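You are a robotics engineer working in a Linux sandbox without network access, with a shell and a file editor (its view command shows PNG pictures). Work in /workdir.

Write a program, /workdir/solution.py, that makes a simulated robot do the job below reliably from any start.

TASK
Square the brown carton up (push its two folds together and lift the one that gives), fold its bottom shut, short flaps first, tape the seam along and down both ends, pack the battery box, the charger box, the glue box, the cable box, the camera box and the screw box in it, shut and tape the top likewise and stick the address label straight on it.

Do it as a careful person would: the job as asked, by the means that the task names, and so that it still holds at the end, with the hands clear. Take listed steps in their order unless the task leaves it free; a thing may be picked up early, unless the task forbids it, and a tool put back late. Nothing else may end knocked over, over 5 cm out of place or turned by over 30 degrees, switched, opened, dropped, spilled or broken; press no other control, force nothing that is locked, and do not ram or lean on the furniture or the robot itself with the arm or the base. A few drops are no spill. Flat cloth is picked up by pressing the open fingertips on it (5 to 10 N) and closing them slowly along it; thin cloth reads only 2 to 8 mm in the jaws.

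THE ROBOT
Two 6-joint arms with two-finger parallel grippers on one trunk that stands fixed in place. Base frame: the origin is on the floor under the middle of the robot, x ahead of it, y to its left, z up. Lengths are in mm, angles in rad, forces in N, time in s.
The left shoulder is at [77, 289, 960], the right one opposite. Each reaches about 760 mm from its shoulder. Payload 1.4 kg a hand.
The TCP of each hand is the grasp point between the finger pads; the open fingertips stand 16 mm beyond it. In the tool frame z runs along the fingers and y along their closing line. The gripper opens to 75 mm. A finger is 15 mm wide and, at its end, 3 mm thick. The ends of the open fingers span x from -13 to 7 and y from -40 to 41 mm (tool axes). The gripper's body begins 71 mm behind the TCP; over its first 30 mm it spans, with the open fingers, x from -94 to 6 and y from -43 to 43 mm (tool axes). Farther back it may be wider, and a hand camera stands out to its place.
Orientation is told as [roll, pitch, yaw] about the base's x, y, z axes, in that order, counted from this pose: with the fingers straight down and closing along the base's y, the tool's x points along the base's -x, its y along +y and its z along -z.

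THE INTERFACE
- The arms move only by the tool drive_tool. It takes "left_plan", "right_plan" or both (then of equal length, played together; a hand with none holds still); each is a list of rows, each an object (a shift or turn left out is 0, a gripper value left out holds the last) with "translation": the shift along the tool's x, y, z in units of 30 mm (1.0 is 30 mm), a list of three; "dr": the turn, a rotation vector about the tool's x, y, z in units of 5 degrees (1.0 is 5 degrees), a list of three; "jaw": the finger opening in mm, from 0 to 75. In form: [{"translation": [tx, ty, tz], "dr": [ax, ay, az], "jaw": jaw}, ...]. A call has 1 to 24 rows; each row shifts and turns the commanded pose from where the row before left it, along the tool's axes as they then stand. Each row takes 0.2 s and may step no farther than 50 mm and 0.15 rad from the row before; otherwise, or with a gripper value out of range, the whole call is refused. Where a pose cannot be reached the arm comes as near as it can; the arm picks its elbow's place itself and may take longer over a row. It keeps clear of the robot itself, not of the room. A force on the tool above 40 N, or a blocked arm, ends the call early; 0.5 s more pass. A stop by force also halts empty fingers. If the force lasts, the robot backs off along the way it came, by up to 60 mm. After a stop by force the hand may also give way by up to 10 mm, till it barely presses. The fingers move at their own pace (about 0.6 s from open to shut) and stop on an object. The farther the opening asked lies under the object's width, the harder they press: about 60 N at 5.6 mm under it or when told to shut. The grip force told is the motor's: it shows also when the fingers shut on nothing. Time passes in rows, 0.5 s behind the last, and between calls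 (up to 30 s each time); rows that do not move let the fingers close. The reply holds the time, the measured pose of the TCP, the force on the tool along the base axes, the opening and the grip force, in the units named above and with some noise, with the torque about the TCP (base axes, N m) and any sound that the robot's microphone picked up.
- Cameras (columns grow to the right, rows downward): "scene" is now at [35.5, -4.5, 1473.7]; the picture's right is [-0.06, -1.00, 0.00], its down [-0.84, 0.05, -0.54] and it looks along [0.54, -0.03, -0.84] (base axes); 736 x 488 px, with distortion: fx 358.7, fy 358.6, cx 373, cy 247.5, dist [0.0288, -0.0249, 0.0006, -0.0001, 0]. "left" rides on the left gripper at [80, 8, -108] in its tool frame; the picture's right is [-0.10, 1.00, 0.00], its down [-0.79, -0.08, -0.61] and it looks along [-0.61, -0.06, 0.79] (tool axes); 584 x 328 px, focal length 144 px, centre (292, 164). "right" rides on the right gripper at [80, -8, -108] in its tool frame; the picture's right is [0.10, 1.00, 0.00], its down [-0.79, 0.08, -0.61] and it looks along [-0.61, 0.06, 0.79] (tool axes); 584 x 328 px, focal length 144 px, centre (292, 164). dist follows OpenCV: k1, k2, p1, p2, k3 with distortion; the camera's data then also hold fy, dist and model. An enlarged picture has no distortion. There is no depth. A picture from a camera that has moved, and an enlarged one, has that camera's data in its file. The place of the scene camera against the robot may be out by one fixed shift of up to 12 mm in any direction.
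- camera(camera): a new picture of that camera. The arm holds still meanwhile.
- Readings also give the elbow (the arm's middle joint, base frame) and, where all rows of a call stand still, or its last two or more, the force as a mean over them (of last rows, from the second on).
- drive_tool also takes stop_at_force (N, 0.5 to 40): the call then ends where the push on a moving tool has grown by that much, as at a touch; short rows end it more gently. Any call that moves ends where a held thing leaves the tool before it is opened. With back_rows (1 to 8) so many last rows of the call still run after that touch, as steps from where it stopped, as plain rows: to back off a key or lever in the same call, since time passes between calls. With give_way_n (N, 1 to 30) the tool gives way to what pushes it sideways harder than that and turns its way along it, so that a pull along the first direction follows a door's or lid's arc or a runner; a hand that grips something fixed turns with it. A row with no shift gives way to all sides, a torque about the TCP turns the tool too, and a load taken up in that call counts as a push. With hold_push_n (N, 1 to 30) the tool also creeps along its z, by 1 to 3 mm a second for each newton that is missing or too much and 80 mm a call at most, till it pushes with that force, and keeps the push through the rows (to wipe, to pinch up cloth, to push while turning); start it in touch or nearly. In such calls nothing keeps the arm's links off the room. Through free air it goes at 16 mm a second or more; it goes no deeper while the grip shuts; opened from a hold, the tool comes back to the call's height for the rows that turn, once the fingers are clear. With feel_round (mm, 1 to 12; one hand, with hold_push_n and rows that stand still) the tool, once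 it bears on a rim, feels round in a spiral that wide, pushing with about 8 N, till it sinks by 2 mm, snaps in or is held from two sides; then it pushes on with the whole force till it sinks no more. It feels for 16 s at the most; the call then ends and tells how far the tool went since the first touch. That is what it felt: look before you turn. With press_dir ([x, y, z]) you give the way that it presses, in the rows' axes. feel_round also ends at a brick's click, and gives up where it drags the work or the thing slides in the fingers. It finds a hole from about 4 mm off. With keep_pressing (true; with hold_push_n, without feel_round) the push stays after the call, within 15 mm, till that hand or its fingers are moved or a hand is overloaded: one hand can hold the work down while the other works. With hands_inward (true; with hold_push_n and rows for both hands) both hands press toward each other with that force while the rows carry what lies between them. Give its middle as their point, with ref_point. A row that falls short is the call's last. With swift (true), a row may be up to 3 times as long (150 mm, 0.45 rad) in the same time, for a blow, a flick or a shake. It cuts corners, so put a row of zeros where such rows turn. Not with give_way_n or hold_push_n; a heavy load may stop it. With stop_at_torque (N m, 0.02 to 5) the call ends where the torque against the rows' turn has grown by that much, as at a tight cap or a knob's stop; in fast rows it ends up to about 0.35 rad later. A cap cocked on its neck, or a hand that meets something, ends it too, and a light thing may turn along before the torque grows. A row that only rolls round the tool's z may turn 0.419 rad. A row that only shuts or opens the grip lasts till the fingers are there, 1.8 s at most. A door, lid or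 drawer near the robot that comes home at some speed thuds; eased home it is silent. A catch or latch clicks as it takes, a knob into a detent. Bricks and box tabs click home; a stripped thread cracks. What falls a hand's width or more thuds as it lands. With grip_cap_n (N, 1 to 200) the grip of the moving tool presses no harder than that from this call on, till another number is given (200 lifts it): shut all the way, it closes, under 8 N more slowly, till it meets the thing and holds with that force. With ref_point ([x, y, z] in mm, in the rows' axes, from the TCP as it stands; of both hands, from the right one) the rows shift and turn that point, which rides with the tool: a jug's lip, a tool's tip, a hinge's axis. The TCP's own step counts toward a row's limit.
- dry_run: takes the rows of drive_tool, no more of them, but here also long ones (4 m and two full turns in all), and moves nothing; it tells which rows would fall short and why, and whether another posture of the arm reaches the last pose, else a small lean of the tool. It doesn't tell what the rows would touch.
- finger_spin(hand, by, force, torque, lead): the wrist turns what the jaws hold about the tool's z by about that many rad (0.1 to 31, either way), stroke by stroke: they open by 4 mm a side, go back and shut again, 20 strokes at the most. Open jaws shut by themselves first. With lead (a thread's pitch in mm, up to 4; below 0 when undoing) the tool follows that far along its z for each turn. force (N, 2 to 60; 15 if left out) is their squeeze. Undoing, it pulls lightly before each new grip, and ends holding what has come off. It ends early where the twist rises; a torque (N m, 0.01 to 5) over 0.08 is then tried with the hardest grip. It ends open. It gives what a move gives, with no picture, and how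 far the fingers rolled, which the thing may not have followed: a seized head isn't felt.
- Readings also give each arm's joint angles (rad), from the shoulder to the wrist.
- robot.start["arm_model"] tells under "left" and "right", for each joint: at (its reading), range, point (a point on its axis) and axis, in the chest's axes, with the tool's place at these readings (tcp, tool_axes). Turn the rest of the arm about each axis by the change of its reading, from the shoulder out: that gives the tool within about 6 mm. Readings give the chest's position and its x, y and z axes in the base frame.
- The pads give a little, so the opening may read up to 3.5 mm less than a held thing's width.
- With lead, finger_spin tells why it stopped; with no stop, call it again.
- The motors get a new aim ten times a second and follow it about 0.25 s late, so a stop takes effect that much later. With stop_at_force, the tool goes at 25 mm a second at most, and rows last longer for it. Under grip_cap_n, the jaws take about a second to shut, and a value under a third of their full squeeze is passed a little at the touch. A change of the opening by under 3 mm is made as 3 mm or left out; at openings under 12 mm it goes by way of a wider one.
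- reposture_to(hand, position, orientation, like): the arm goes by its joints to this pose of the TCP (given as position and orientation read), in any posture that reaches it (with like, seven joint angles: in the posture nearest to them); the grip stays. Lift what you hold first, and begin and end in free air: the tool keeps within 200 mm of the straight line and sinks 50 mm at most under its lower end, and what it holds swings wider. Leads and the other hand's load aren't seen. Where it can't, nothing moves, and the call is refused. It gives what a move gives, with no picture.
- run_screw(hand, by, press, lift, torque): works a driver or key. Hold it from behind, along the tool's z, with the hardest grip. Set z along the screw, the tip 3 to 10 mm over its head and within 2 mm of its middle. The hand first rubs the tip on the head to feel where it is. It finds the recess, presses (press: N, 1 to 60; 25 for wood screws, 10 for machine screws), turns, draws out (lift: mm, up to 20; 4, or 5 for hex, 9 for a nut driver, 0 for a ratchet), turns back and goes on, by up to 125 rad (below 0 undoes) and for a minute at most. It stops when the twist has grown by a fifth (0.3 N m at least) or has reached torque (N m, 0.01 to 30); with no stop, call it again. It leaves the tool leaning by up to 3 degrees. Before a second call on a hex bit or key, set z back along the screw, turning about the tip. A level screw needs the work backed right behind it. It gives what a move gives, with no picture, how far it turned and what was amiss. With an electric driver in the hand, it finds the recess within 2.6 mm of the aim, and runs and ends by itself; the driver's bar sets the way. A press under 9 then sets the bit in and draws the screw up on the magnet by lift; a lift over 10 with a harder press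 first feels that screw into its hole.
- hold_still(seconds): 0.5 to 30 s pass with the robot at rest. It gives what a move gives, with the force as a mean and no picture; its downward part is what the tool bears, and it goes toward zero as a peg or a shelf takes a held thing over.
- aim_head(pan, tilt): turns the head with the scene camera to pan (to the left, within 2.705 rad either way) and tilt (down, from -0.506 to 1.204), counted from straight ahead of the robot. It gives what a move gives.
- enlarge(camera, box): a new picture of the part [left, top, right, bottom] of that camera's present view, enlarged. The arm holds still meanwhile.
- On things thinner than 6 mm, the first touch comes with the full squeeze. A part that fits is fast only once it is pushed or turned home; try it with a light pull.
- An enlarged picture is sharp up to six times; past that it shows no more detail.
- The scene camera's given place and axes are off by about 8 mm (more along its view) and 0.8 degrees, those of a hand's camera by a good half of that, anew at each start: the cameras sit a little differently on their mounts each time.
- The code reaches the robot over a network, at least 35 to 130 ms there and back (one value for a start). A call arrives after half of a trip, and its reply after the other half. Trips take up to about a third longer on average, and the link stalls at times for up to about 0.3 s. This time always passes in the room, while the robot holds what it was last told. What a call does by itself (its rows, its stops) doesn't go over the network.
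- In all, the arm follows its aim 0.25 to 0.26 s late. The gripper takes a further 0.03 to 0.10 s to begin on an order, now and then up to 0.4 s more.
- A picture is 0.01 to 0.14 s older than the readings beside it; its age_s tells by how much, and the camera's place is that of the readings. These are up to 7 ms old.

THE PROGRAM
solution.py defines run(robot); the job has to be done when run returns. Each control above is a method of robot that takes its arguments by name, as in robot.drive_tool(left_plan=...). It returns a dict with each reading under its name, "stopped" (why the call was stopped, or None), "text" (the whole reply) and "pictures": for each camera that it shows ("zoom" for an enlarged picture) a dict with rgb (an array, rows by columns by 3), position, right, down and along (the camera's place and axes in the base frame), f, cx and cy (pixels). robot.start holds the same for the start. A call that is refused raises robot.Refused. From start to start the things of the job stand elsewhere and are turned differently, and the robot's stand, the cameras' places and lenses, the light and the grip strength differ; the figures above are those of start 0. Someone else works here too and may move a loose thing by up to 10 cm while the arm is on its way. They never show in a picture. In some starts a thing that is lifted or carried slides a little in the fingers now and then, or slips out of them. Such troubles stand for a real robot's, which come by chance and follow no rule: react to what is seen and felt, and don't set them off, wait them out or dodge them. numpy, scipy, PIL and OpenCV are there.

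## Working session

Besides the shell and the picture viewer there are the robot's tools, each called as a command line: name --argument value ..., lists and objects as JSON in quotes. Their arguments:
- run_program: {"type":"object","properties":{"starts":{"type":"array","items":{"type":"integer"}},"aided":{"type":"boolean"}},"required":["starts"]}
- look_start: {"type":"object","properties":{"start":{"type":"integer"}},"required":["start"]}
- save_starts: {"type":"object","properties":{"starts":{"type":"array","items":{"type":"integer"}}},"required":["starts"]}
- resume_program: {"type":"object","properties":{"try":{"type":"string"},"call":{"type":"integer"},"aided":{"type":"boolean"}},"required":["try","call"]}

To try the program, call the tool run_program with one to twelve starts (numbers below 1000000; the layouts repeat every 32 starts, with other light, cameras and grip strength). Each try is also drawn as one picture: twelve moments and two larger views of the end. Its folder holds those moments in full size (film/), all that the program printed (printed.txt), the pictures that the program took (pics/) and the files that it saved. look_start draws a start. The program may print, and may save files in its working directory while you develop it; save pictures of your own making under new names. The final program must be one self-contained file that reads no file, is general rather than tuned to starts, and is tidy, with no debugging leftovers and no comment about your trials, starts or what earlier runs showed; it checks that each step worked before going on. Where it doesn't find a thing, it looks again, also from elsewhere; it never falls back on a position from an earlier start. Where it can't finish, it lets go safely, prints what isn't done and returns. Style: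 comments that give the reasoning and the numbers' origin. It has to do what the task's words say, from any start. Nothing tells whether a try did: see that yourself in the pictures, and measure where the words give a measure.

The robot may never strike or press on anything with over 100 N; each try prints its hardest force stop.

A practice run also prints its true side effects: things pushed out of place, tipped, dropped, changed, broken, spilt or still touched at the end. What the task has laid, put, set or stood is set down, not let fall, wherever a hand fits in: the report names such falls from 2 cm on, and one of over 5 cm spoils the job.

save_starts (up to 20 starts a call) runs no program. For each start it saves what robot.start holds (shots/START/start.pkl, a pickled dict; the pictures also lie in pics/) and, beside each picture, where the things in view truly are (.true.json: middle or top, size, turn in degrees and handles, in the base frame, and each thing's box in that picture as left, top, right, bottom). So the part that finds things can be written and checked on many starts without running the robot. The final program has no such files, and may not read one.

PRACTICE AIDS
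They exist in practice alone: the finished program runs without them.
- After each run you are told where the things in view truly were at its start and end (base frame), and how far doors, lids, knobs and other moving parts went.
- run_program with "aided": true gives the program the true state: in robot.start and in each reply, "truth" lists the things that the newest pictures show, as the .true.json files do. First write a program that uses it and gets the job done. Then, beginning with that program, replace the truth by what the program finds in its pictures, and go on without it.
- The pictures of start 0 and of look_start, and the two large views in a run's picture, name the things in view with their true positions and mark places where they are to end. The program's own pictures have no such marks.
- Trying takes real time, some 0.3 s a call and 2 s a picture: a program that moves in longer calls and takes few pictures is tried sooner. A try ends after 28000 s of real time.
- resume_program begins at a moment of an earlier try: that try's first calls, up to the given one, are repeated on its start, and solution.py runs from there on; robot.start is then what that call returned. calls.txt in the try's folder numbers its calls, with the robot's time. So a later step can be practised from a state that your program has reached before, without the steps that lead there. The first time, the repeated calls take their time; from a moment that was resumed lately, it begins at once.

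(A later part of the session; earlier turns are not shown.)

```bash
cd /workdir && cat src/scene.py
```

```text
# ---------------------------------------------------------------- what is where

# Here the arms are out of the scene camera's way.
REST = both(lambda hand: (vec(150, 540 * SIDE[hand], 1000), leaning(60 * SIDE[hand], 0, 0)))
# Pan and tilt of the head: the first shows the whole table, the others are for a second look.
HEAD = ((-0.15, 1.0), (0.2, 1.0), (-0.5, 0.95))
# Fingertip places and leanings from which the left hand looks at the table (mirrored for the right one).
# They turn every joint far enough to tell its zero from the others'.
SURVEY = (((330, 260, 900), (-20, 0, 0, 0)), ((400, 130, 880), (-30, 5, 0, -70)), ((400, 60, 900), (-35, 10, 0, 70)),
          ((430, -20, 900), (-45, 25, 25, 0)), ((350, 120, 900), (-30, 10, -35, 20)), ((450, 60, 930), (-40, 65, 0, 90)),
          ((280, 120, 900), (-45, -12, 0, -30)), ((400, 80, 900), (0, 20, -42, 0)))
# A thing counts as seen when this share of its outline lies on edges of the right colour.
SEEN = 0.5


class Scene:
    """What is known about the things on the table, and moves that keep clear of them."""

    def __init__(self, robot, arms):
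        self.robot, self.arms, self.grey = robot, arms, {}
        self.world = {key: np.zeros(len(spread)) for key, spread in ERRORS.items()}
        self.world.update({name: np.zeros(3) for name in ("gun", *BOXES)}, slip=np.zeros(6),
                          label=vec(0, 0, 0, LABEL_HEIGHT), carton=vec(0, 0, 0, 2, *[0] * 9))
        self.on_table, self.feeder, self.overview = set(), None, None

    def look(self, camera, box=None):
        if box is None:
            picture = self.robot.camera(camera=camera)["pictures"][camera]
        else:
            picture = self.robot.enlarge(camera=camera, box=box)["pictures"]["zoom"]
        view = View(picture, camera, self.arms.reply)
        # The cameras keep their exposure, so the table's grey is measured once.
        if camera not in self.grey:
            self.grey[camera] = view.table_grey(self.world)
        view.balance(self.grey[camera])
        if camera == "scene":
            view.hide(np.vstack([arm_balls(hand, self.arms.pose(hand), self.arms.width(hand)) for hand in HANDS]), self.world)
        return view

    def look_closer(self, *names):
        """An enlarged scene picture of these things, with 20 px to spare around them."""
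        self.overview.q = both(lambda hand: read_joints(self.arms.reply, hand))
        corners = np.vstack([points for name in names for _, points in self.overview.shape(name, self.world)])
        pixels, size = self.overview.pixels(corners, self.world), vec(*self.overview.light.shape[::-1])
        half = size / 2 * np.clip(((np.ptp(pixels, axis=0) + 40) / size).max(), 0.2, 1)
        middle = np.clip((pixels.min(0) + pixels.max(0)) / 2, half, size - half)
        return self.look("scene", [int(edge) for edge in (*(middle - half), *(middle + half))])

    def aim(self, pan, tilt):
        self.robot.aim_head(pan=pan, tilt=tilt)
        self.overview = self.look("scene")

    def locate(self, name, views, spread=(15, 15, 8), play=25, least=SEEN):
        """Correct a thing's state from these views. False, with the state as it was, if it is not there."""
        before = self.world[name]
        if fit(self.world, views, [name], {name: spread}, (play, 10, 4)) > least:
            return True
        self.world[name] = before
        return False

    def locate_under(self, hand, name):
        """The same with the camera of the hand above it. Seen from afar and partly hidden, its turn may be well off."""
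        view, before = self.look(hand), self.world[name]
        for turned in (0, 10, -10, 20, -20):
            self.world[name] = before + (0, 0, turned)
            if self.locate(name, [view], play=15):
                return True
        self.world[name] = before
        return False

    def seek(self, name, fresh=True):
        """Seek a flat thing on the whole table, if need be with the head turned elsewhere."""
        for aim in HEAD:
            fresh = fresh or aim != HEAD[0]
            if fresh:
                self.aim(*aim)
            place, score = search(self.overview, self.world, name, (self.on_table | {"board"}) - {name})
            self.world[name] = np.r_[place, self.world[name][3:]]
            found = score > 0.3 and self.locate(name, [self.look_closer(name) if fresh else self.overview], (25, 25, 12), 40)
            if found:
                break
        if aim != HEAD[0]:
            self.aim(*HEAD[0])
        self.on_table = self.on_table | {name} if found else self.on_table - {name}
        return found

    def find(self, name, fresh=True):
        if not self.seek(name, fresh):
            raise Failed(f"the {name} is not in sight")

    def turn_right_way_round(self, view):
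        """The flat carton's upper layer has a dark slot 170 mm from its left fold and 240 from its right one."""
        state = self.world["carton"]

        def darkness(y):
            line = [[local(state, x, y + across, TABLE + 13) for across in range(-9, 10)] for x in (-120, -100, -80, 80, 100, 120)]
            return -np.nanmean(np.min(lookup(view.light, view.pixels(np.array(line), self.world)), axis=1))

        if darkness(-HALF_LONG) > darkness(HALF_LONG - 2 * HALF_WIDE):
            self.world["carton"] = np.r_[local(state, 0, -2 * HALF_WIDE, 0)[:2], wrap(state[2] + 180), state[3:]]

    def survey(self):
        """Find everything, then let both hands look at it: one fit of all the pictures gives the things' places
        together with the errors of the cameras and the arms."""
        world, marks = self.world, ["carton", *BOXES]
        self.rest()
        self.aim(*HEAD[0])
        world["table"] = find_table(self.overview, world)
        world["board"] = find_board(self.overview, world)
        for name in ("gun", "carton", "label", *BOXES):
            self.find(name, fresh=False)
        self.feeder = world["label"][:3]
        views = [self.look_closer("carton", "gun"), self.look_closer("label", *BOXES)]
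        self.turn_right_way_round(views[0])
        for hand in HANDS:
            own, mirror = [], vec(SIDE[hand], 1, SIDE[hand], SIDE[hand])
            for (x, y, z), lean in SURVEY:
                self.go(hand, tip_at(vec(x, y if hand == "left" else -y - 80, z), leaning(*mirror * lean)))
                own.append(self.look(hand))
            self.rest(hand)
            fit(world, own, marks + ["fingers"], {key: ERRORS[key] for key in (hand, hand + " camera")}, (40, 20, 10))
            views += own
        if fit(world, views, marks + ["fingers"], {**ERRORS, **dict.fromkeys(marks, (30, 30, 10))}, (8, 5, 3)) < 0.6:
            raise Failed("the cameras do not agree on where the things are")
        for hand in HANDS:
            self.arms.arm[hand].calibrate(world[hand])
        world["table"], world["board"] = find_table(self.overview, world), find_board(self.overview, world)
        if not (self.locate("gun", views[:1]) and self.locate("label", views[1:2])):
            raise Failed("the tape gun or the label is not where it was first seen")
        self.feeder = world["label"][:3]

    def fixtures(self):
        """The blocks that stay: the board, made thick, and the feeder with the label that juts from it."""
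        if self.feeder is None:
            return []
        middle, K, half = cuboid(shape_of("board", *self.world["board"]), turn(Z, self.world["board"][2]) @ turn(Y, BOARD_LEAN))
        return [(middle + 40 * K[:, 0], K, half + 40 * X), (local(self.feeder, 14, 0, TABLE + 38), turn(Z, self.feeder[2]), vec(72, 60, 38))]

    def block_of(self, name, state=None):
        state = self.world[name] if state is None else state
        if name in BOXES:
            return (*on_table(state, TABLE + BOXES[name][2] / 2), vec(*BOXES[name]) / 2)
        if name == "gun":
            return (*on_table(state, GUN_HEIGHT), vec(155, 64, 29))
        return cuboid(shape_of(name, *state), turn(Z, state[2]))

    def blocks(self, *but):
        return self.fixtures() + [self.block_of(name) for name in self.on_table - {"label", *but}]

    def room(self, hand, pose, blocks, push=(0, 0, 0), jaw=0.0, carried=None):
        """1 or more where a pose is well within reach and clear of the blocks, below 0 where it may touch one, below -1
        where it cannot be taken. The robot tests its stand against the command, which lies beyond the pose by the bend
        of the joints."""
        arm = self.arms.arm[hand]
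        q = arm.joints(*pose)
        if slack(q) < 0:
            return slack(q) / 0.1 - 1
        q = q + arm.bend(q, vec(*push))
        return min(slack(q) / 0.1, gap_to_stand(hand, pose_for(hand, q)) / 10,
                   gap(arm_balls(hand, pose, jaw, arm.carried if carried is None else carried), blocks) / 12)

    def go(self, hand, pose, jaw=None, but=()):
        """A free move: straight in the joints if that is clear, else raised, else drawn in toward the shoulder."""
        arms, arm = self.arms, self.arms.arm[hand]
        start, end, drawn_in = arm.q, arm.joints(*pose), arm.joints(*REST[hand])
        # In free air the hand need not be exact, so it may go a little beyond what the plans allow.
        if slack(end) < -0.08:
            raise Failed(f"the {hand} hand cannot reach {np.round(pose[0])}")
        other = HANDS[hand == "left"]
        other_arm = arm_balls(other, arms.goal(other), arms.width(other), arms.arm[other].carried)
        blocks, width = self.blocks(*but) + [TABLE_TOP], max(arms.width(hand), jaw or 0)
        pace = 0.6 if len(arm.carried) else 1.0

        def raised(q, by):
            return np.clip(q + vec(0, -by, 0, by, 0, 0), np.minimum(q, LOW + 0.05), np.maximum(q, HIGH - 0.05))

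        def rating(route):
            path = [arm.goal] + arms.arc(hand, route, 0.6)
            gaps = np.array([min(gap(balls, blocks), gap_between(balls, other_arm) - 20, gap_to_stand(hand, step))
                             for step in path for balls in [arm_balls(hand, step, width, arm.carried)]])
            # 20 mm are wanted, except near an end that has less itself.
            steps = np.arange(len(path))
            return 1.2 + (gaps - np.minimum(20, np.minimum(gaps[0] + 4 * steps, gaps[-1] + 4 * steps[::-1]))).min() / 10

        routes = [[start, end]] + [[start, raised(start, a), raised(end, b), end]
                                   for a, b in ((0, 0.15), (0.15, 0), (0.15, 0.15), (0, 0.3), (0.3, 0), (0.3, 0.3), (0.5, 0.5))]
        routes += [[start, raised(start, a), np.r_[start[0], drawn_in[1:]], np.r_[end[0], drawn_in[1:]], raised(end, a), end] for a in (0.2, 0.4)]
        route, mark = best_of(routes, rating)
        if mark < -1.5:
            raise Failed(f"the {hand} hand has no clear way to {np.round(pose[0])}")
        arm.trim[:] = 0
        arms.play({hand: arms.arc(hand, route, pace)}, jaw=None if jaw is None else {hand: jaw}, push={hand: np.zeros(3)})

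    def rest(self, *hands):
        for hand in hands or HANDS:
            if apart(self.arms.goal(hand), REST[hand])[0] > 30 or self.arms.width(hand) > 5:
                self.go(hand, REST[hand], jaw=0)

    def see_carton(self, *others):
        """Look at the standing carton, which may also be in one of the other given states. Unless nearly all of an
        outline fits, seek it at the middle of the brown patch too, turned either way; the best match counts."""
        state = self.world["carton"]
        # Flaps that are shut for good hardly show in the outline, so their angles are left as they are.
        spread = (15, 15, 8, 6, *np.where(state[4:12] == 90, 0, 12))

        def match(guesses, view, free, plays, enough):
            best = -1.0
            for guess in guesses:
                trial = {**self.world, "carton": guess}
                share = fit(trial, [view], ["carton"], {"carton": free}, plays)
                if share > best + 0.02:
                    best, found = share, trial["carton"]
                if best > enough:
                    break
            return found, best

        found, share = match((state, *others), self.look_closer("carton"), spread, (25, 10, 4), 0.96)
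        if share > 0.85:
            self.world["carton"] = found
            return
        self.aim(*HEAD[0])
        card = from_above(self.overview, self.world, self.overview.likeliest("card"), TABLE + 90)
        brown = patches(over_table(self.world) & (card > 0.5), 130 ** 2)
        guesses = [np.r_[brown[0].mean(0), guess[2] + turned, guess[3:]] for guess in (state, *others) for turned in range(-45, 46, 15) if brown]
        self.world["carton"] = match((state, *guesses), self.overview, (50, 50, 12, 25, *spread[4:]), (60, 25, 10, 4), 0.96)[0]
        if not self.locate("carton", [self.look_closer("carton")], spread, least=0.65):
            self.world["carton"] = state
            raise Failed("the carton is not in sight as it should be")

    def sees_inside(self, name):
        """Whether the left hand, over the open carton, sees that box's colour on 6 square cm of its inside."""
        view = self.look("left")
        spots = np.array([[local(self.world["carton"], a, b, TABLE + 30) for a in range(-80, 81, 3)] for b in range(-110, 111, 3)])
        like = lookup(view.likeliest(material_of(name)).astype(np.float32), view.pixels(spots, self.world))
        return np.sum(like > 0.4) * 3 ** 2 > 600

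    def sees_tape(self, top):
        """Whether the card is redder in the middle than beside it, all along the seam and down both end walls. The
        tape's ratio of red to green is 8 to 23 % above the card's, except where it glints: there it is brighter."""
        place, from_head = self.world["carton"], self.look_closer("carton")
        self.go("right", peering_pose(place, top))
        from_hand = self.look("right")
        self.rest("right")

        def colour(view, stations, *asides):
            points = np.array([[local(place, aside, *station) for aside in asides] for station in stations])
            return lookup(np.log(view.rgb + 1), view.pixels(points, self.world)).mean(1)

        def taped(view, stations, glint=math.inf):
            red, green, _ = (colour(view, stations, -11, -7, 7, 11) - colour(view, stations, -60, -45, 45, 60)).T
            return np.all((red - green > 0.04) | (red > glint))

        near, far = ([(end * (HALF_LONG + CARD), top - down) for down in (18, 32)] for end in (1, -1))
        return taped(from_head, [(along, top) for along in range(-100, 101, 25)], 0.12) and taped(from_head, near) and taped(from_hand, far)
```

```bash
cd /workdir && sed -n 300,455p src/job.py
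```

```text
    def carry(self, way_from):
        """Both fingertips squeeze the end walls and take the carton through the stops that way_from gives."""
        arms, way = self.arms, way_from(self.carton)
        leans, mark = self.plan.pokes(way, self.scene.blocks("carton"))
        if mark < -0.6:
            raise Failed("the hands cannot get at the carton's ends")

        def go(stop, off=0.0, squeeze=0.0, effort=lambda hand: 0, **options):
            arms.together(lambda hand: poke_pose(hand, stop, leans[hand], off),
                          lambda hand: turn(Z, stop[1]) @ Y * -SIDE[hand] * squeeze + effort(hand), **options)

        def share(last, stop, hand):
            """Each hand bears half the weight in the air, and half the friction, a third of that, on the table."""
            half = (CARTON_WEIGHT + BOX_WEIGHT * len(self.packed)) / 2
            if way[1][0][2] > way[0][0][2] + 1:
                return half * Z * (stop is not way[-1])
            return half / 3 * unit(poke_pose(hand, stop, leans[hand])[0] - poke_pose(hand, last, leans[hand])[0])

        for hand in HANDS:
            self.scene.go(hand, poke_pose(hand, way[0], leans[hand], 40), jaw=0)
        if not self.scene.locate("carton", [self.scene.look(hand) for hand in HANDS], (8, 8, 3, 3), play=15):
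            self.confirm_carton()
        way = way_from(self.carton)
        go(way[0], 17)
        arms.settle(*HANDS, within=2, tries=2)
        go(way[0], 2, step=5)
        go(way[0], squeeze=squeeze_for(way), rows=4)
        if abs(np.linalg.norm(arms.spot("left") - arms.spot("right")) - 2 * (HALF_LONG + CARD)) > 15:
            raise Failed("the fingertips are not on the end walls")
        for last, stop in zip(way, way[1:]):
            go(stop, squeeze=squeeze_for(way), effort=functools.partial(share, last, stop), step=10, swing=3)
        go(way[-1], rows=4)
        go(way[-1], 40, step=8)

    def move_to(self, place):
        for _ in range(3):
            if distance(self.carton, place) < 14:
                return
            self.carry(lambda start: moving_way(start, place, self.tipped))
            self.expect(slice(3), place)
            self.check_carton()
        raise Failed("the carton does not go where it should")

    def tip_till(self, tipped):
        """The open tube is taken only once, straight from where it was squared up: each squeeze may shear it."""
        self.check_carton()
        for _ in range(5):
            if self.tipped == tipped:
                return
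            if self.tipped > 0:
                self.move_to(self.plan.tipping)
            elif self.carton[WALLS] < 75:
                self.square_up()
            before = self.carton
            self.carry(lambda start: tipping_way(start, self.plan.tipping, self.tipped))
            self.expect([0, 1, 2, TIPPED], (*self.plan.tipping, self.tipped + 1))
            self.check_carton(before)
        raise Failed("the carton does not tip over")

    # ---- flaps

    def fold(self, pose_of, normal_of, angles, force, most):
        """Both fingertips follow their flaps. Each pushes the harder the more its flap lags, and also along the flap
        against any slipping of more than 4 mm: nearer the crease it would shove the whole carton."""
        arms, forces = self.arms, both(lambda hand: vec(force, 0.5))
        for angle in angles[1:]:
            axes = both(lambda hand: np.array([normal_of(hand, angle), normal_of(hand, angle - 90)]))
            for _ in range(3):
                arms.together(lambda hand: pose_of(hand, angle), lambda hand: forces[hand] @ axes[hand], step=9, rows=2)
                lags = both(lambda hand: axes[hand] @ arms.lag(hand))
                forces = both(lambda hand: np.clip(forces[hand] + 0.2 * (lags[hand] - np.clip(lags[hand], (0, 0), (0, 4))), (1, -1.5), (most, 3.5)))
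                if np.max(list(lags.values())) < 7:
                    break
            if np.max(list(lags.values())) > 25:
                raise Failed("a flap does not give")
            if min(along for _, along in lags.values()) < -22:
                raise Failed("a fingertip has slipped off its flap")

    def come_to_flaps(self, pose_of, normal_of, angle):
        for hand in HANDS:
            self.scene.go(hand, shifted(pose_of(hand, angle, 18), 35 * Z), jaw=0)
        self.confirm_carton()
        self.arms.together(lambda hand: pose_of(hand, angle, 18), step=12)
        self.arms.settle(*HANDS, within=2.5, tries=2)
        self.arms.together(lambda hand: pose_of(hand, angle), lambda hand: 2 * normal_of(hand, angle), step=6)

    def fold_short_flaps(self):
        """They stay shut only after they have been bent far in and held there."""
        arms, place, top, entries = self.arms, self.carton[:3], TOP[self.tipped], self.flaps(short=True)

        def pose_of(hand, angle, off=3.0):
            return short_flap_pose(hand, place, top, angle, off)

        def normal_of(hand, angle):
            return turn(Z, place[2]) @ vec(0, -SIDE[hand] * cos(angle), -sin(angle))

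        first = min(0, *self.carton[entries])
        self.come_to_flaps(pose_of, normal_of, first)
        self.fold(pose_of, normal_of, (first, 20, 40, 60, 80, 100, 120, 140, 155), 3, 4)
        arms.hold(4)
        arms.follow(both(lambda hand: [pose_of(hand, angle) for angle in (130, 100, 70, 50)]), push=both(lambda hand: 0 * Z), step=10)
        arms.together(lambda hand: shifted(arms.goal(hand), 75 * Z - 30 * normal_of(hand, 0)), step=20)
        self.expect(entries, 88)
        self.check_carton()
        if min(self.carton[entries]) < 70:
            raise Failed("a short flap springs back too far")
        self.expect(entries, 90)

    def crease_long_flaps(self):
        """Held shut for a while, they spring back to about 53 degrees: near enough for one hand to shut both."""
        arms, place, top, entries = self.arms, self.carton[:3], TOP[self.tipped], self.flaps(short=False)

        def pose_of(hand, angle, off=3.0):
            return long_flap_pose(hand, place, top, angle, off)

        def normal_of(hand, angle):
            return turn(Z, place[2]) @ vec(SIDE[hand] * cos(angle), 0, -sin(angle))

        first = min(self.carton[entries]) - 3
        self.come_to_flaps(pose_of, normal_of, first)
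        self.fold(pose_of, normal_of, np.linspace(first, 90, 10), 5, 8)
        arms.together(lambda hand: pose_of(hand, 90), lambda hand: -9 * Z, rows=2)
        arms.hold(7)
        away = both(lambda hand: turn(Z, place[2]) @ Y * SIDE[hand])
        arms.together(lambda hand: pose_of(hand, 90), lambda hand: 0 * Z, rows=2)
        arms.follow(both(lambda hand: [pose_of(hand, 70), pose_of(hand, 50, 8), pose_of(hand, 30, 15),
                                       shifted(pose_of(hand, 30, 15), 150 * away[hand] + 30 * Z)]), step=12)
        self.expect(entries, 53)
        self.check_carton()
        if min(self.carton[entries]) < 30:
            raise Failed("a long flap springs back too far")

    def fold_flaps(self):
        """A short flap that stands a few degrees too high jams the long ones, so a second try begins with it too."""
        self.check_carton()
        self.move_to(self.plan.tipping if self.tipped == 1 else self.plan.packing)
        if self.carton[self.flaps(short=False)].max() < 25:
            self.fold_short_flaps()
        self.crease_long_flaps()

    # ---- tape

    def see_gun_in_hand(self):
        if not self.holds("right"):
            raise Failed("the tape gun was lost")
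        views = [self.scene.look("right"), self.scene.look_closer("slip")]
        if not self.scene.locate("slip", views, (3, 1, 3, 2, 6, 3), play=15):
            raise Failed("the tape gun does not sit in the hand as it should")
        held = gun_in_hand(self.world["slip"])
        self.note_grip("right", "gun", inverse(held))
        self.arms.arm["right"].point = held[0] + held[1] @ ROLLER
        return held

    def shut_long_flaps(self, place, top):
        """The open left fingers come down astride the seam and close in as the flaps go down."""
        arms = self.arms
```

```bash
cd /workdir && cat src/plan.py src/room.py
```

```text
# ---------------------------------------------------------------- where to work

# The carton slides at about a third of the force that holds it down, and the tape needs 5 N on its walls.
LEDGE_PUSH, HOLD_PUSH = vec(2, 0, -10), vec(0, 0, -18)


class Plan:
    """The work places. Each is the one nearest to a handy spot at which all the poses of its step are in reach and
    clear of the fixtures. keep_out is the space that the steps need, as balls; loose things must leave it."""

    def __init__(self, scene):
        self.scene, self.near = scene, scene.world["table"][0][0]
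        self.fixtures, self.keep_out, self.missed = scene.fixtures(), np.zeros((0, 4)), []
        flat, handy = scene.world["carton"][:3], vec(np.clip(self.near + 110, 400, 430), -50, 0)
        xs, ys = range(340, 461, 15), range(-5, -171, -15)
        self.tipping = self.choose(places_near(handy, xs, ys, [0]), self.tipping_needs)
        # Both arms reach a seam only when it runs slantwise, from far right to near left.
        self.taping = self.choose(places_near(vec(430, -105, 44), range(400, 451, 10), range(-75, -136, -10), (41, 44, 47)), self.taping_needs)
        self.packing = self.choose([self.tipping] + places_near(self.tipping, xs, ys, [0]), self.packing_needs)
        self.keep_out_when_square = self.keep_out
        options = places_near(flat, range(425, 561, 15), range(-60, -281, -20), (-16, -8, 0, 8, 16))
        self.squaring = self.choose([flat] + options if abs(flat[2]) < 20 else options, self.squaring_needs)
        self.drag_route(flat)

    def choose(self, places, needs):
        """needs gives what the carton covers, a first rating and the poses, each with its push and its load."""
        best = -math.inf

        def rating(place):
            nonlocal best
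            covered, mark, poses = needs(place)
            mark = min(mark, gap(covered, self.fixtures) / 12)
            for hand, pose, push, carried in poses if mark > best else ():
                mark = min(mark, self.scene.room(hand, pose, self.fixtures, push, carried=carried))
                if mark <= best:
                    break
            best = max(best, mark)
            return mark

        place, _ = best_of(places, rating)
        covered, _, poses = needs(place)
        self.keep_out = np.vstack([self.keep_out, covered, *(arm_balls(hand, pose, 0, carried) for hand, pose, _, carried in poses)])
        self.keep_out = self.keep_out[self.keep_out[:, 2] - self.keep_out[:, 3] < TABLE + 75]
        return place

    def support(self, place, least):
        """The rating of a place that must be at least so far from the table's near edge."""
        return (place[0] - self.near - least) / 15

    def pokes(self, way, blocks):
        """For each hand the lean with which it can follow these stops, and the worse of the two ratings."""
        tips = way[-1][2] > 0
        leans = [(forward, inward) for inward in (42, 36, 50, 58) + (() if tips else (30, 26))
                 for forward in ((70, 64, 76, 58) if tips else (40, 55, 65, 75, 25, 10))]

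        def rating(hand, lean):
            mark = math.inf
            for stop, off in ((way[0], 40), (way[-1], 40), (way[0], 0), (way[len(way) // 2], 0), (way[-1], 0)):
                push = turn(Z, stop[1]) @ Y * -SIDE[hand] * (0 if off else squeeze_for(way))
                mark = min(mark, self.scene.room(hand, poke_pose(hand, stop, lean, off), blocks, push))
                if mark < -1:
                    break
            return mark

        found = both(lambda hand: best_of(leans, functools.partial(rating, hand)))
        return both(lambda hand: found[hand][0]), min(mark for _, mark in found.values())

    def poking(self, way):
        leans, _ = self.pokes(way, self.fixtures)
        for hand, stop, off in itertools.product(HANDS, (way[0], way[-1]), (0, 40)):
            yield hand, poke_pose(hand, stop, leans[hand], off), turn(Z, stop[1]) @ Y * -SIDE[hand] * (0 if off else squeeze_for(way)), EMPTY

    @staticmethod
    def folding(place, top):
        for hand in HANDS:
            for angle, off in ((0, 18), (90, 3)):
                for pose_of in (short_flap_pose, long_flap_pose):
                    yield hand, shifted(pose_of(hand, place, top, angle, off), (0 if angle else 35) * Z), (0, 0, 0), EMPTY

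    def squaring_needs(self, place):
        def poses():
            yield "left", ledge_pose(place, -150, TABLE), (0, 0, -3), EMPTY
            yield "left", ledge_pose(place, -125, TABLE + CARD), LEDGE_PUSH, EMPTY
            for angle in (0, 30, 148):
                yield "right", lifting_pose(place, angle), (0, 0, 0), EMPTY
            yield "right", shifted(lifting_pose(place, 0), -20 * Y), (0, 0, 0), EMPTY
            yield from self.poking(way)

        way = tipping_way(place, self.tipping, 0)
        borne = min(self.support(place, 150), self.support(local(place, -35, -305, 0), 20))
        return np.vstack([flat_footprint(place, HALF_LONG + 70), swept_by(way)]), borne, poses()

    def tipping_needs(self, place):
        def poses():
            yield from self.folding(place, TOP[1])
            for tipped in (1, 2):
                yield from self.poking(tipping_way(place, place, tipped))
        return footprint(place, (-148, 148), (-126, 126)), self.support(place, 50), poses()

    def taping_needs(self, place):
        """The roller pushes the carton along and turns it a little: the poses for the last wall and for the way back allow for that."""
        held = gun_in_hand(np.zeros(6))
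        leaving = ((160, 10, -55), (160, -54, -58), (205, -58, -25), (205, 55, -25))

        def poses():
            for tipped, top in TOP.items():
                for along, up, pitch in ((-165, -55, 25), (-130, 12, 25), *leaving):
                    yield "right", taping_pose(place, held, along, top + up, pitch), (0, 0, 0), balls_of("gun", held)
                for pose_of, above in ((straddle_pose, 75), (pin_pose, 30)):
                    yield "left", pose_of(place, top, 0), HOLD_PUSH, EMPTY
                    yield "left", pose_of(place, top, above), (0, 0, 0), EMPTY
                yield from self.poking(moving_way(self.tipping, place, tipped))
            yield from self.poking(moving_way(place + (8, 10, 4), self.tipping, 1))

        # The robot keeps its arms 25 mm farther apart than their balls need; the gun may come 10 mm into them.
        pinning, between = arm_balls("left", pin_pose(place, TOP[1], 0), 0), math.inf
        for pose in (taping_pose(place, held, along, TOP[1] + up, pitch) for along, up, pitch in leaving):
            between = min(between, gap_between(pinning, arm_balls("right", pose, 22)) - 25, gap_between(pinning, balls_of("gun", compose(pose, held))) + 10)
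        covered = np.vstack([footprint((*place[:2], yaw), (-92, 92), (-126, 150)) for yaw in (0, place[2] / 2, place[2])])
        return covered, min(self.support(place, 65), between / 12), poses()

    def packing_needs(self, place):
        def poses():
            yield from self.folding(place, TOP[3])
            yield "left", entry_pose(place, 24), (0, 0, 0), EMPTY
            for name in BOXES:
                yield "left", packing_pose(place, name, grasps_for(name, upright=True)[0]), (0, 0, 0), EMPTY
        return footprint(place, (-92, 92), (-126, 126)), self.support(place, 40), poses()

    def label_grasp(self, place):
        """The roll, skew and lean with which the left hand gets at the label past the shut carton, and their rating.
        Steep fingers bend the label against its feeder, and may squeeze it out."""
        label, carton = self.scene.world["label"], (*on_table(place, MIDDLE[3]), vec(HALF_WIDE, HALF_LONG, HALF_HIGH) + CARD)
        return best_of([(roll, skew, lean) for lean in (78, 70, 60) for skew in (0, -18, -35, 18) for roll in (90, -90)], lambda grasp: min(
            0.45 if grasp[2] < 70 else 1, *(self.scene.room("left", label_pose(label, along, LABEL_HEIGHT, *grasp), [carton], jaw=26) for along in (-95, LABEL_GRIP)),
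            *(self.scene.room("left", label_pose(label_spot(place), along, TOP[3] + up, *grasp[:2]), []) for along, up in ((-11, 110), (-85, 11)))))

    def labelling_needs(self, place):
        def poses():
            yield "right", dab_pose(label_spot(place), -42, 22), (0, 0, -4), EMPTY
            yield "right", dab_pose(label_spot(place), 42, 22, 40), (0, 0, 0), EMPTY
            yield from self.poking(moving_way(self.taping, place, 3))
        return footprint(place, (-92, 92), (-126, 126)), min(self.support(place, 65), self.label_grasp(place)[1]), poses()

    def drag_route(self, start):
        """Where the flat carton is dragged to: straight to the squaring place, or by way of one other."""
        end, blocks = self.squaring, self.fixtures + STAND
        if distance(start, end) < 1:
            return []
        least = min(10, *(gap(flat_footprint(place), blocks) for place in (start, end)))

        def swept(stops):
            return [flat_between(a, b, t) for a, b in zip([start] + stops, stops) for t in np.linspace(0, 1, 2 + int(distance(a, b) / 30))]

        def rating(stops):
            return min(min(1.3 + (gap(flat_footprint(place), blocks) - least) / 10, (local(place, 0, -HALF_WIDE, 0)[0] - self.near - 80) / 15)
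                       for place in swept(stops))

        halfway = flat_between(start, end, 0.5)
        detours = places_near(halfway, halfway[0] + np.arange(-90, 31, 30), halfway[1] + np.arange(-120, 61, 30), (start[2], halfway[2], end[2]))
        stops, _ = best_of([[end]] + [[via, end] for via in detours], rating)
        self.keep_out = np.vstack([self.keep_out, *map(flat_footprint, swept(stops))])
        return stops

    def grasp_room(self, name, state, grasp, blocks):
        """The rating of a grasp on a thing at this place, with the fingers open, and of the pose above it. Grasps like
        one that has missed are rated lower."""
        hand, pose = hand_for(name), compose(frame_of(name, state), grasp)
        jaw = width_in(name, grasp) + 14
        misses = sum(np.all(np.array(apart(pose, missed)) < 15) for missed in self.missed)
        # If they can, the hand's body and camera stay 12 mm over the table: so thick is the flat carton.
        mark = min(1 - 0.5 * misses, 1 + (80 - jaw) / 3, gap(carried_along(BODY_BALLS, pose), [TABLE_TOP]) / 8 - 0.5,
                   self.scene.room(hand, pose, blocks, jaw=min(jaw, 75), carried=EMPTY))
        return mark if mark < -1 else min(mark, self.scene.room(hand, shifted(pose, 55 * Z), blocks, jaw=min(jaw, 75), carried=EMPTY))

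    def out_of_the_way(self, name, state):
        """The rating of a place for a box or the gun: below 0 in the way of the work, 0.3 or more outside it, the
        more the better it can be taken upright when its turn comes."""
        mark = gap(self.keep_out, [self.scene.block_of(name, state)]) / 8
        if mark < 0.3:
            return mark - 0.3
        standing = (*on_table(self.packing, TABLE + 95), vec(HALF_WIDE + 8, HALF_LONG + 8, 95))
        blocks = self.scene.blocks(name, "carton") + [standing]
        return np.clip(0.5 + best_of(grasps_for(name, upright=True), lambda grasp: self.grasp_room(name, state, grasp, blocks))[1], 0.3, mark)

    def parking(self, name, grasp):
        """The best place for a thing that will be held with this grasp, and its rating."""
        (near, right), (_, left) = self.scene.world["table"]
        state, others = self.scene.world[name], self.scene.blocks(name)
        if name == "gun":
            options = places_near(state, np.arange(near + 60, 690, 30), np.arange(max(right + 110, -820), -330, 30), range(-10, 101, 15))
        else:
            # Filling up from the near left corner leaves the most room for the rest.
            corner = vec(near, min(left, 480), 0)
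            options = places_near(corner, np.arange(near + 35, 560, 15), np.arange(corner[1] - 30, 0, -15), [0])
            options = [option + (0, 0, yaw) for option in options for yaw in (0, 180, -90, 90, -45, 135)]

        def rating(option):
            middle, K, half = self.scene.block_of(name, option)
            extent = np.abs(K) @ half
            mark = 1.0 if name == "gun" else min(option[0] - extent[0] - near, left - option[1] - extent[1]) / 8
            if mark >= 0:
                mark = min(mark, (gap(footprint(option, (-half[0], half[0]), (-half[1], half[1])), others) - 12) / 10)
            if mark >= 0:
                mark = min(mark, self.grasp_room(name, option, grasp, others))
            return mark - 100 if mark < 0 else min(mark, self.out_of_the_way(name, option))

        return best_of(options, rating)


# ---------------------------------------------------------------- keeping clear

# A finger as balls (x, y from its pad, z, radius), then the gripper's body and the camera on its stalk.
FINGER_BALLS = np.array([(-8, 1, 12, 4), (2, 1, 12, 4), (-20, 3, -15, 6), (0, 3, -15, 6), (-55, 8, -55, 8), (-3, 8, -55, 8), (-35, 25, -55, 8)])
BODY_BALLS = np.array([(-44 + r * cos(a), 0.85 * r * sin(a), z, 12) for z, r in ((-81, 38), (-100, 38), (-135, 28), (-166, 25)) for a in range(0, 360, 45)]
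                      + [(30, 0, -112, 10), (55, 0, -112, 10), (83, 0, -112, 22)])
# The robot keeps its arms off its own stand and the post of its head, by an outline of the hand that is somewhat
# wider than the hand itself. Both were measured with dry_run.
STAND = [(vec(0, 0, 427), np.eye(3), vec(167, 430, 428)), (vec(-60, 0, 1100), np.eye(3), vec(40, 40, 400))]
OUTLINE = np.array([(0, 0, 10, 5), (84, 0, -118, 16), *((x, y, -62, r) for x, r in ((0, 8), (-87, 6)) for y in (-54, 54))])
TABLE_TOP = vec(600, 0, TABLE - 50), np.eye(3), vec(420, 1100, 50)


def tip_at(point, R, tip=TIP):
    return point - R @ tip, R


def local(place, *point):
    """A point given ahead of and left of a place (x, y, yaw), and by its height over the floor."""
    return vec(place[0], place[1], 0) + turn(Z, place[2]) @ vec(*point)


def cuboid(shape, K):
    """Middle, axes and half sizes of the block with these axes that holds the shape."""
    corners = np.vstack([points for _, points in shape]) @ K
    return K @ (corners.max(0) + corners.min(0)) / 2, K, np.ptp(corners, axis=0) / 2


def carried_along(balls, pose):
    return np.column_stack([balls[:, :3] @ pose[1].T + pose[0], balls[:, 3]])


def link_balls(hand, pose):
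    """Balls (x, y, z, radius) that cover the arm up to its wrist."""
    q = joints_for(hand, *pose)
    if q is None:
        return EMPTY
    swung, fore = from_rotvec(-SIDE[hand] * q[0] * Z), q[1] + q[2] - FORE_BEND
    upper, forearm = (length * swung @ vec(math.sin(angle), 0, math.cos(angle)) for length, angle in ((UPPER, q[1]), (FORE, fore)))
    elbow, wrist = vec(60, 300 * SIDE[hand], 960) + 20 * swung @ X + upper, pose[0] - pose[1] @ TCP_FROM_WRIST
    links = [(*(elbow - upper * t), 50) for t in (0.25, 0.5, 0.75, 1)] + [(*(elbow + forearm * t), 50 - 10 * t) for t in (0, 0.25, 0.5, 0.75, 1)]
    # The wrist's motor juts out square to the last link.
    motor = np.cross(wrist - elbow - forearm, swung @ Y) / WRIST_LINK
    return np.vstack([links, (*wrist, 40), (*(wrist + 36 * motor), 30), (*(wrist + 66 * motor), 32)])


def arm_balls(hand, pose, width, carried=EMPTY):
    """The same for the hand, what it carries, and the arm."""
    finger = FINGER_BALLS + (0, width / 2, 0, 0)
    return np.vstack([carried_along(np.vstack([finger, finger * (1, -1, 1, 1), BODY_BALLS, carried]), pose), link_balls(hand, pose)])


def gap(balls, blocks):
    """The least distance between any ball and any block; negative where they overlap."""
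    least = 1000.0
    for middle, K, half in blocks:
        beyond = np.abs((balls[:, :3] - middle) @ K) - half
        least = min(least, (np.linalg.norm(np.maximum(beyond, 0), axis=1) + np.minimum(beyond.max(1), 0) - balls[:, 3]).min())
    return least


def gap_to_stand(hand, pose):
    return gap(np.vstack([carried_along(OUTLINE, pose), link_balls(hand, pose) + (0, 0, 0, 3)]), STAND)


def gap_between(balls, others):
    return (np.linalg.norm(balls[:, None, :3] - others[:, :3], axis=2) - balls[:, 3:] - others[:, 3]).min()


def footprint(place, ahead, left):
    """Balls just over the table that fill these two ranges, ahead of and left of a place."""
    spans = [np.linspace(low + 10, high - 10, int((high - low) / 22) + 1) for low, high in (ahead, left)]
    points = np.array([(a, b, TABLE + 12) for a in spans[0] for b in spans[1]])
    return np.column_stack([points @ turn(Z, place[2]).T + vec(*place[:2], 0), np.full(len(points), 10.0)])


def best_of(options, rating):
    """The first option that is rated 1 or more, else the best one; and its rating."""
    best = (None, -math.inf)
    for option in options:
        mark = rating(option)
        if mark > best[1]:
            best = option, mark
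        if mark >= 1:
            break
    return best


def places_near(place, xs, ys, yaws):
    """A grid of places, those nearest to the given one first; a degree counts like 3 mm."""
    return sorted((vec(*option) for option in itertools.product(xs, ys, yaws)), key=lambda option: distance(option, place))


def distance(a, b):
    return math.hypot(a[0] - b[0], a[1] - b[1], 3 * wrap(a[2] - b[2]))
```

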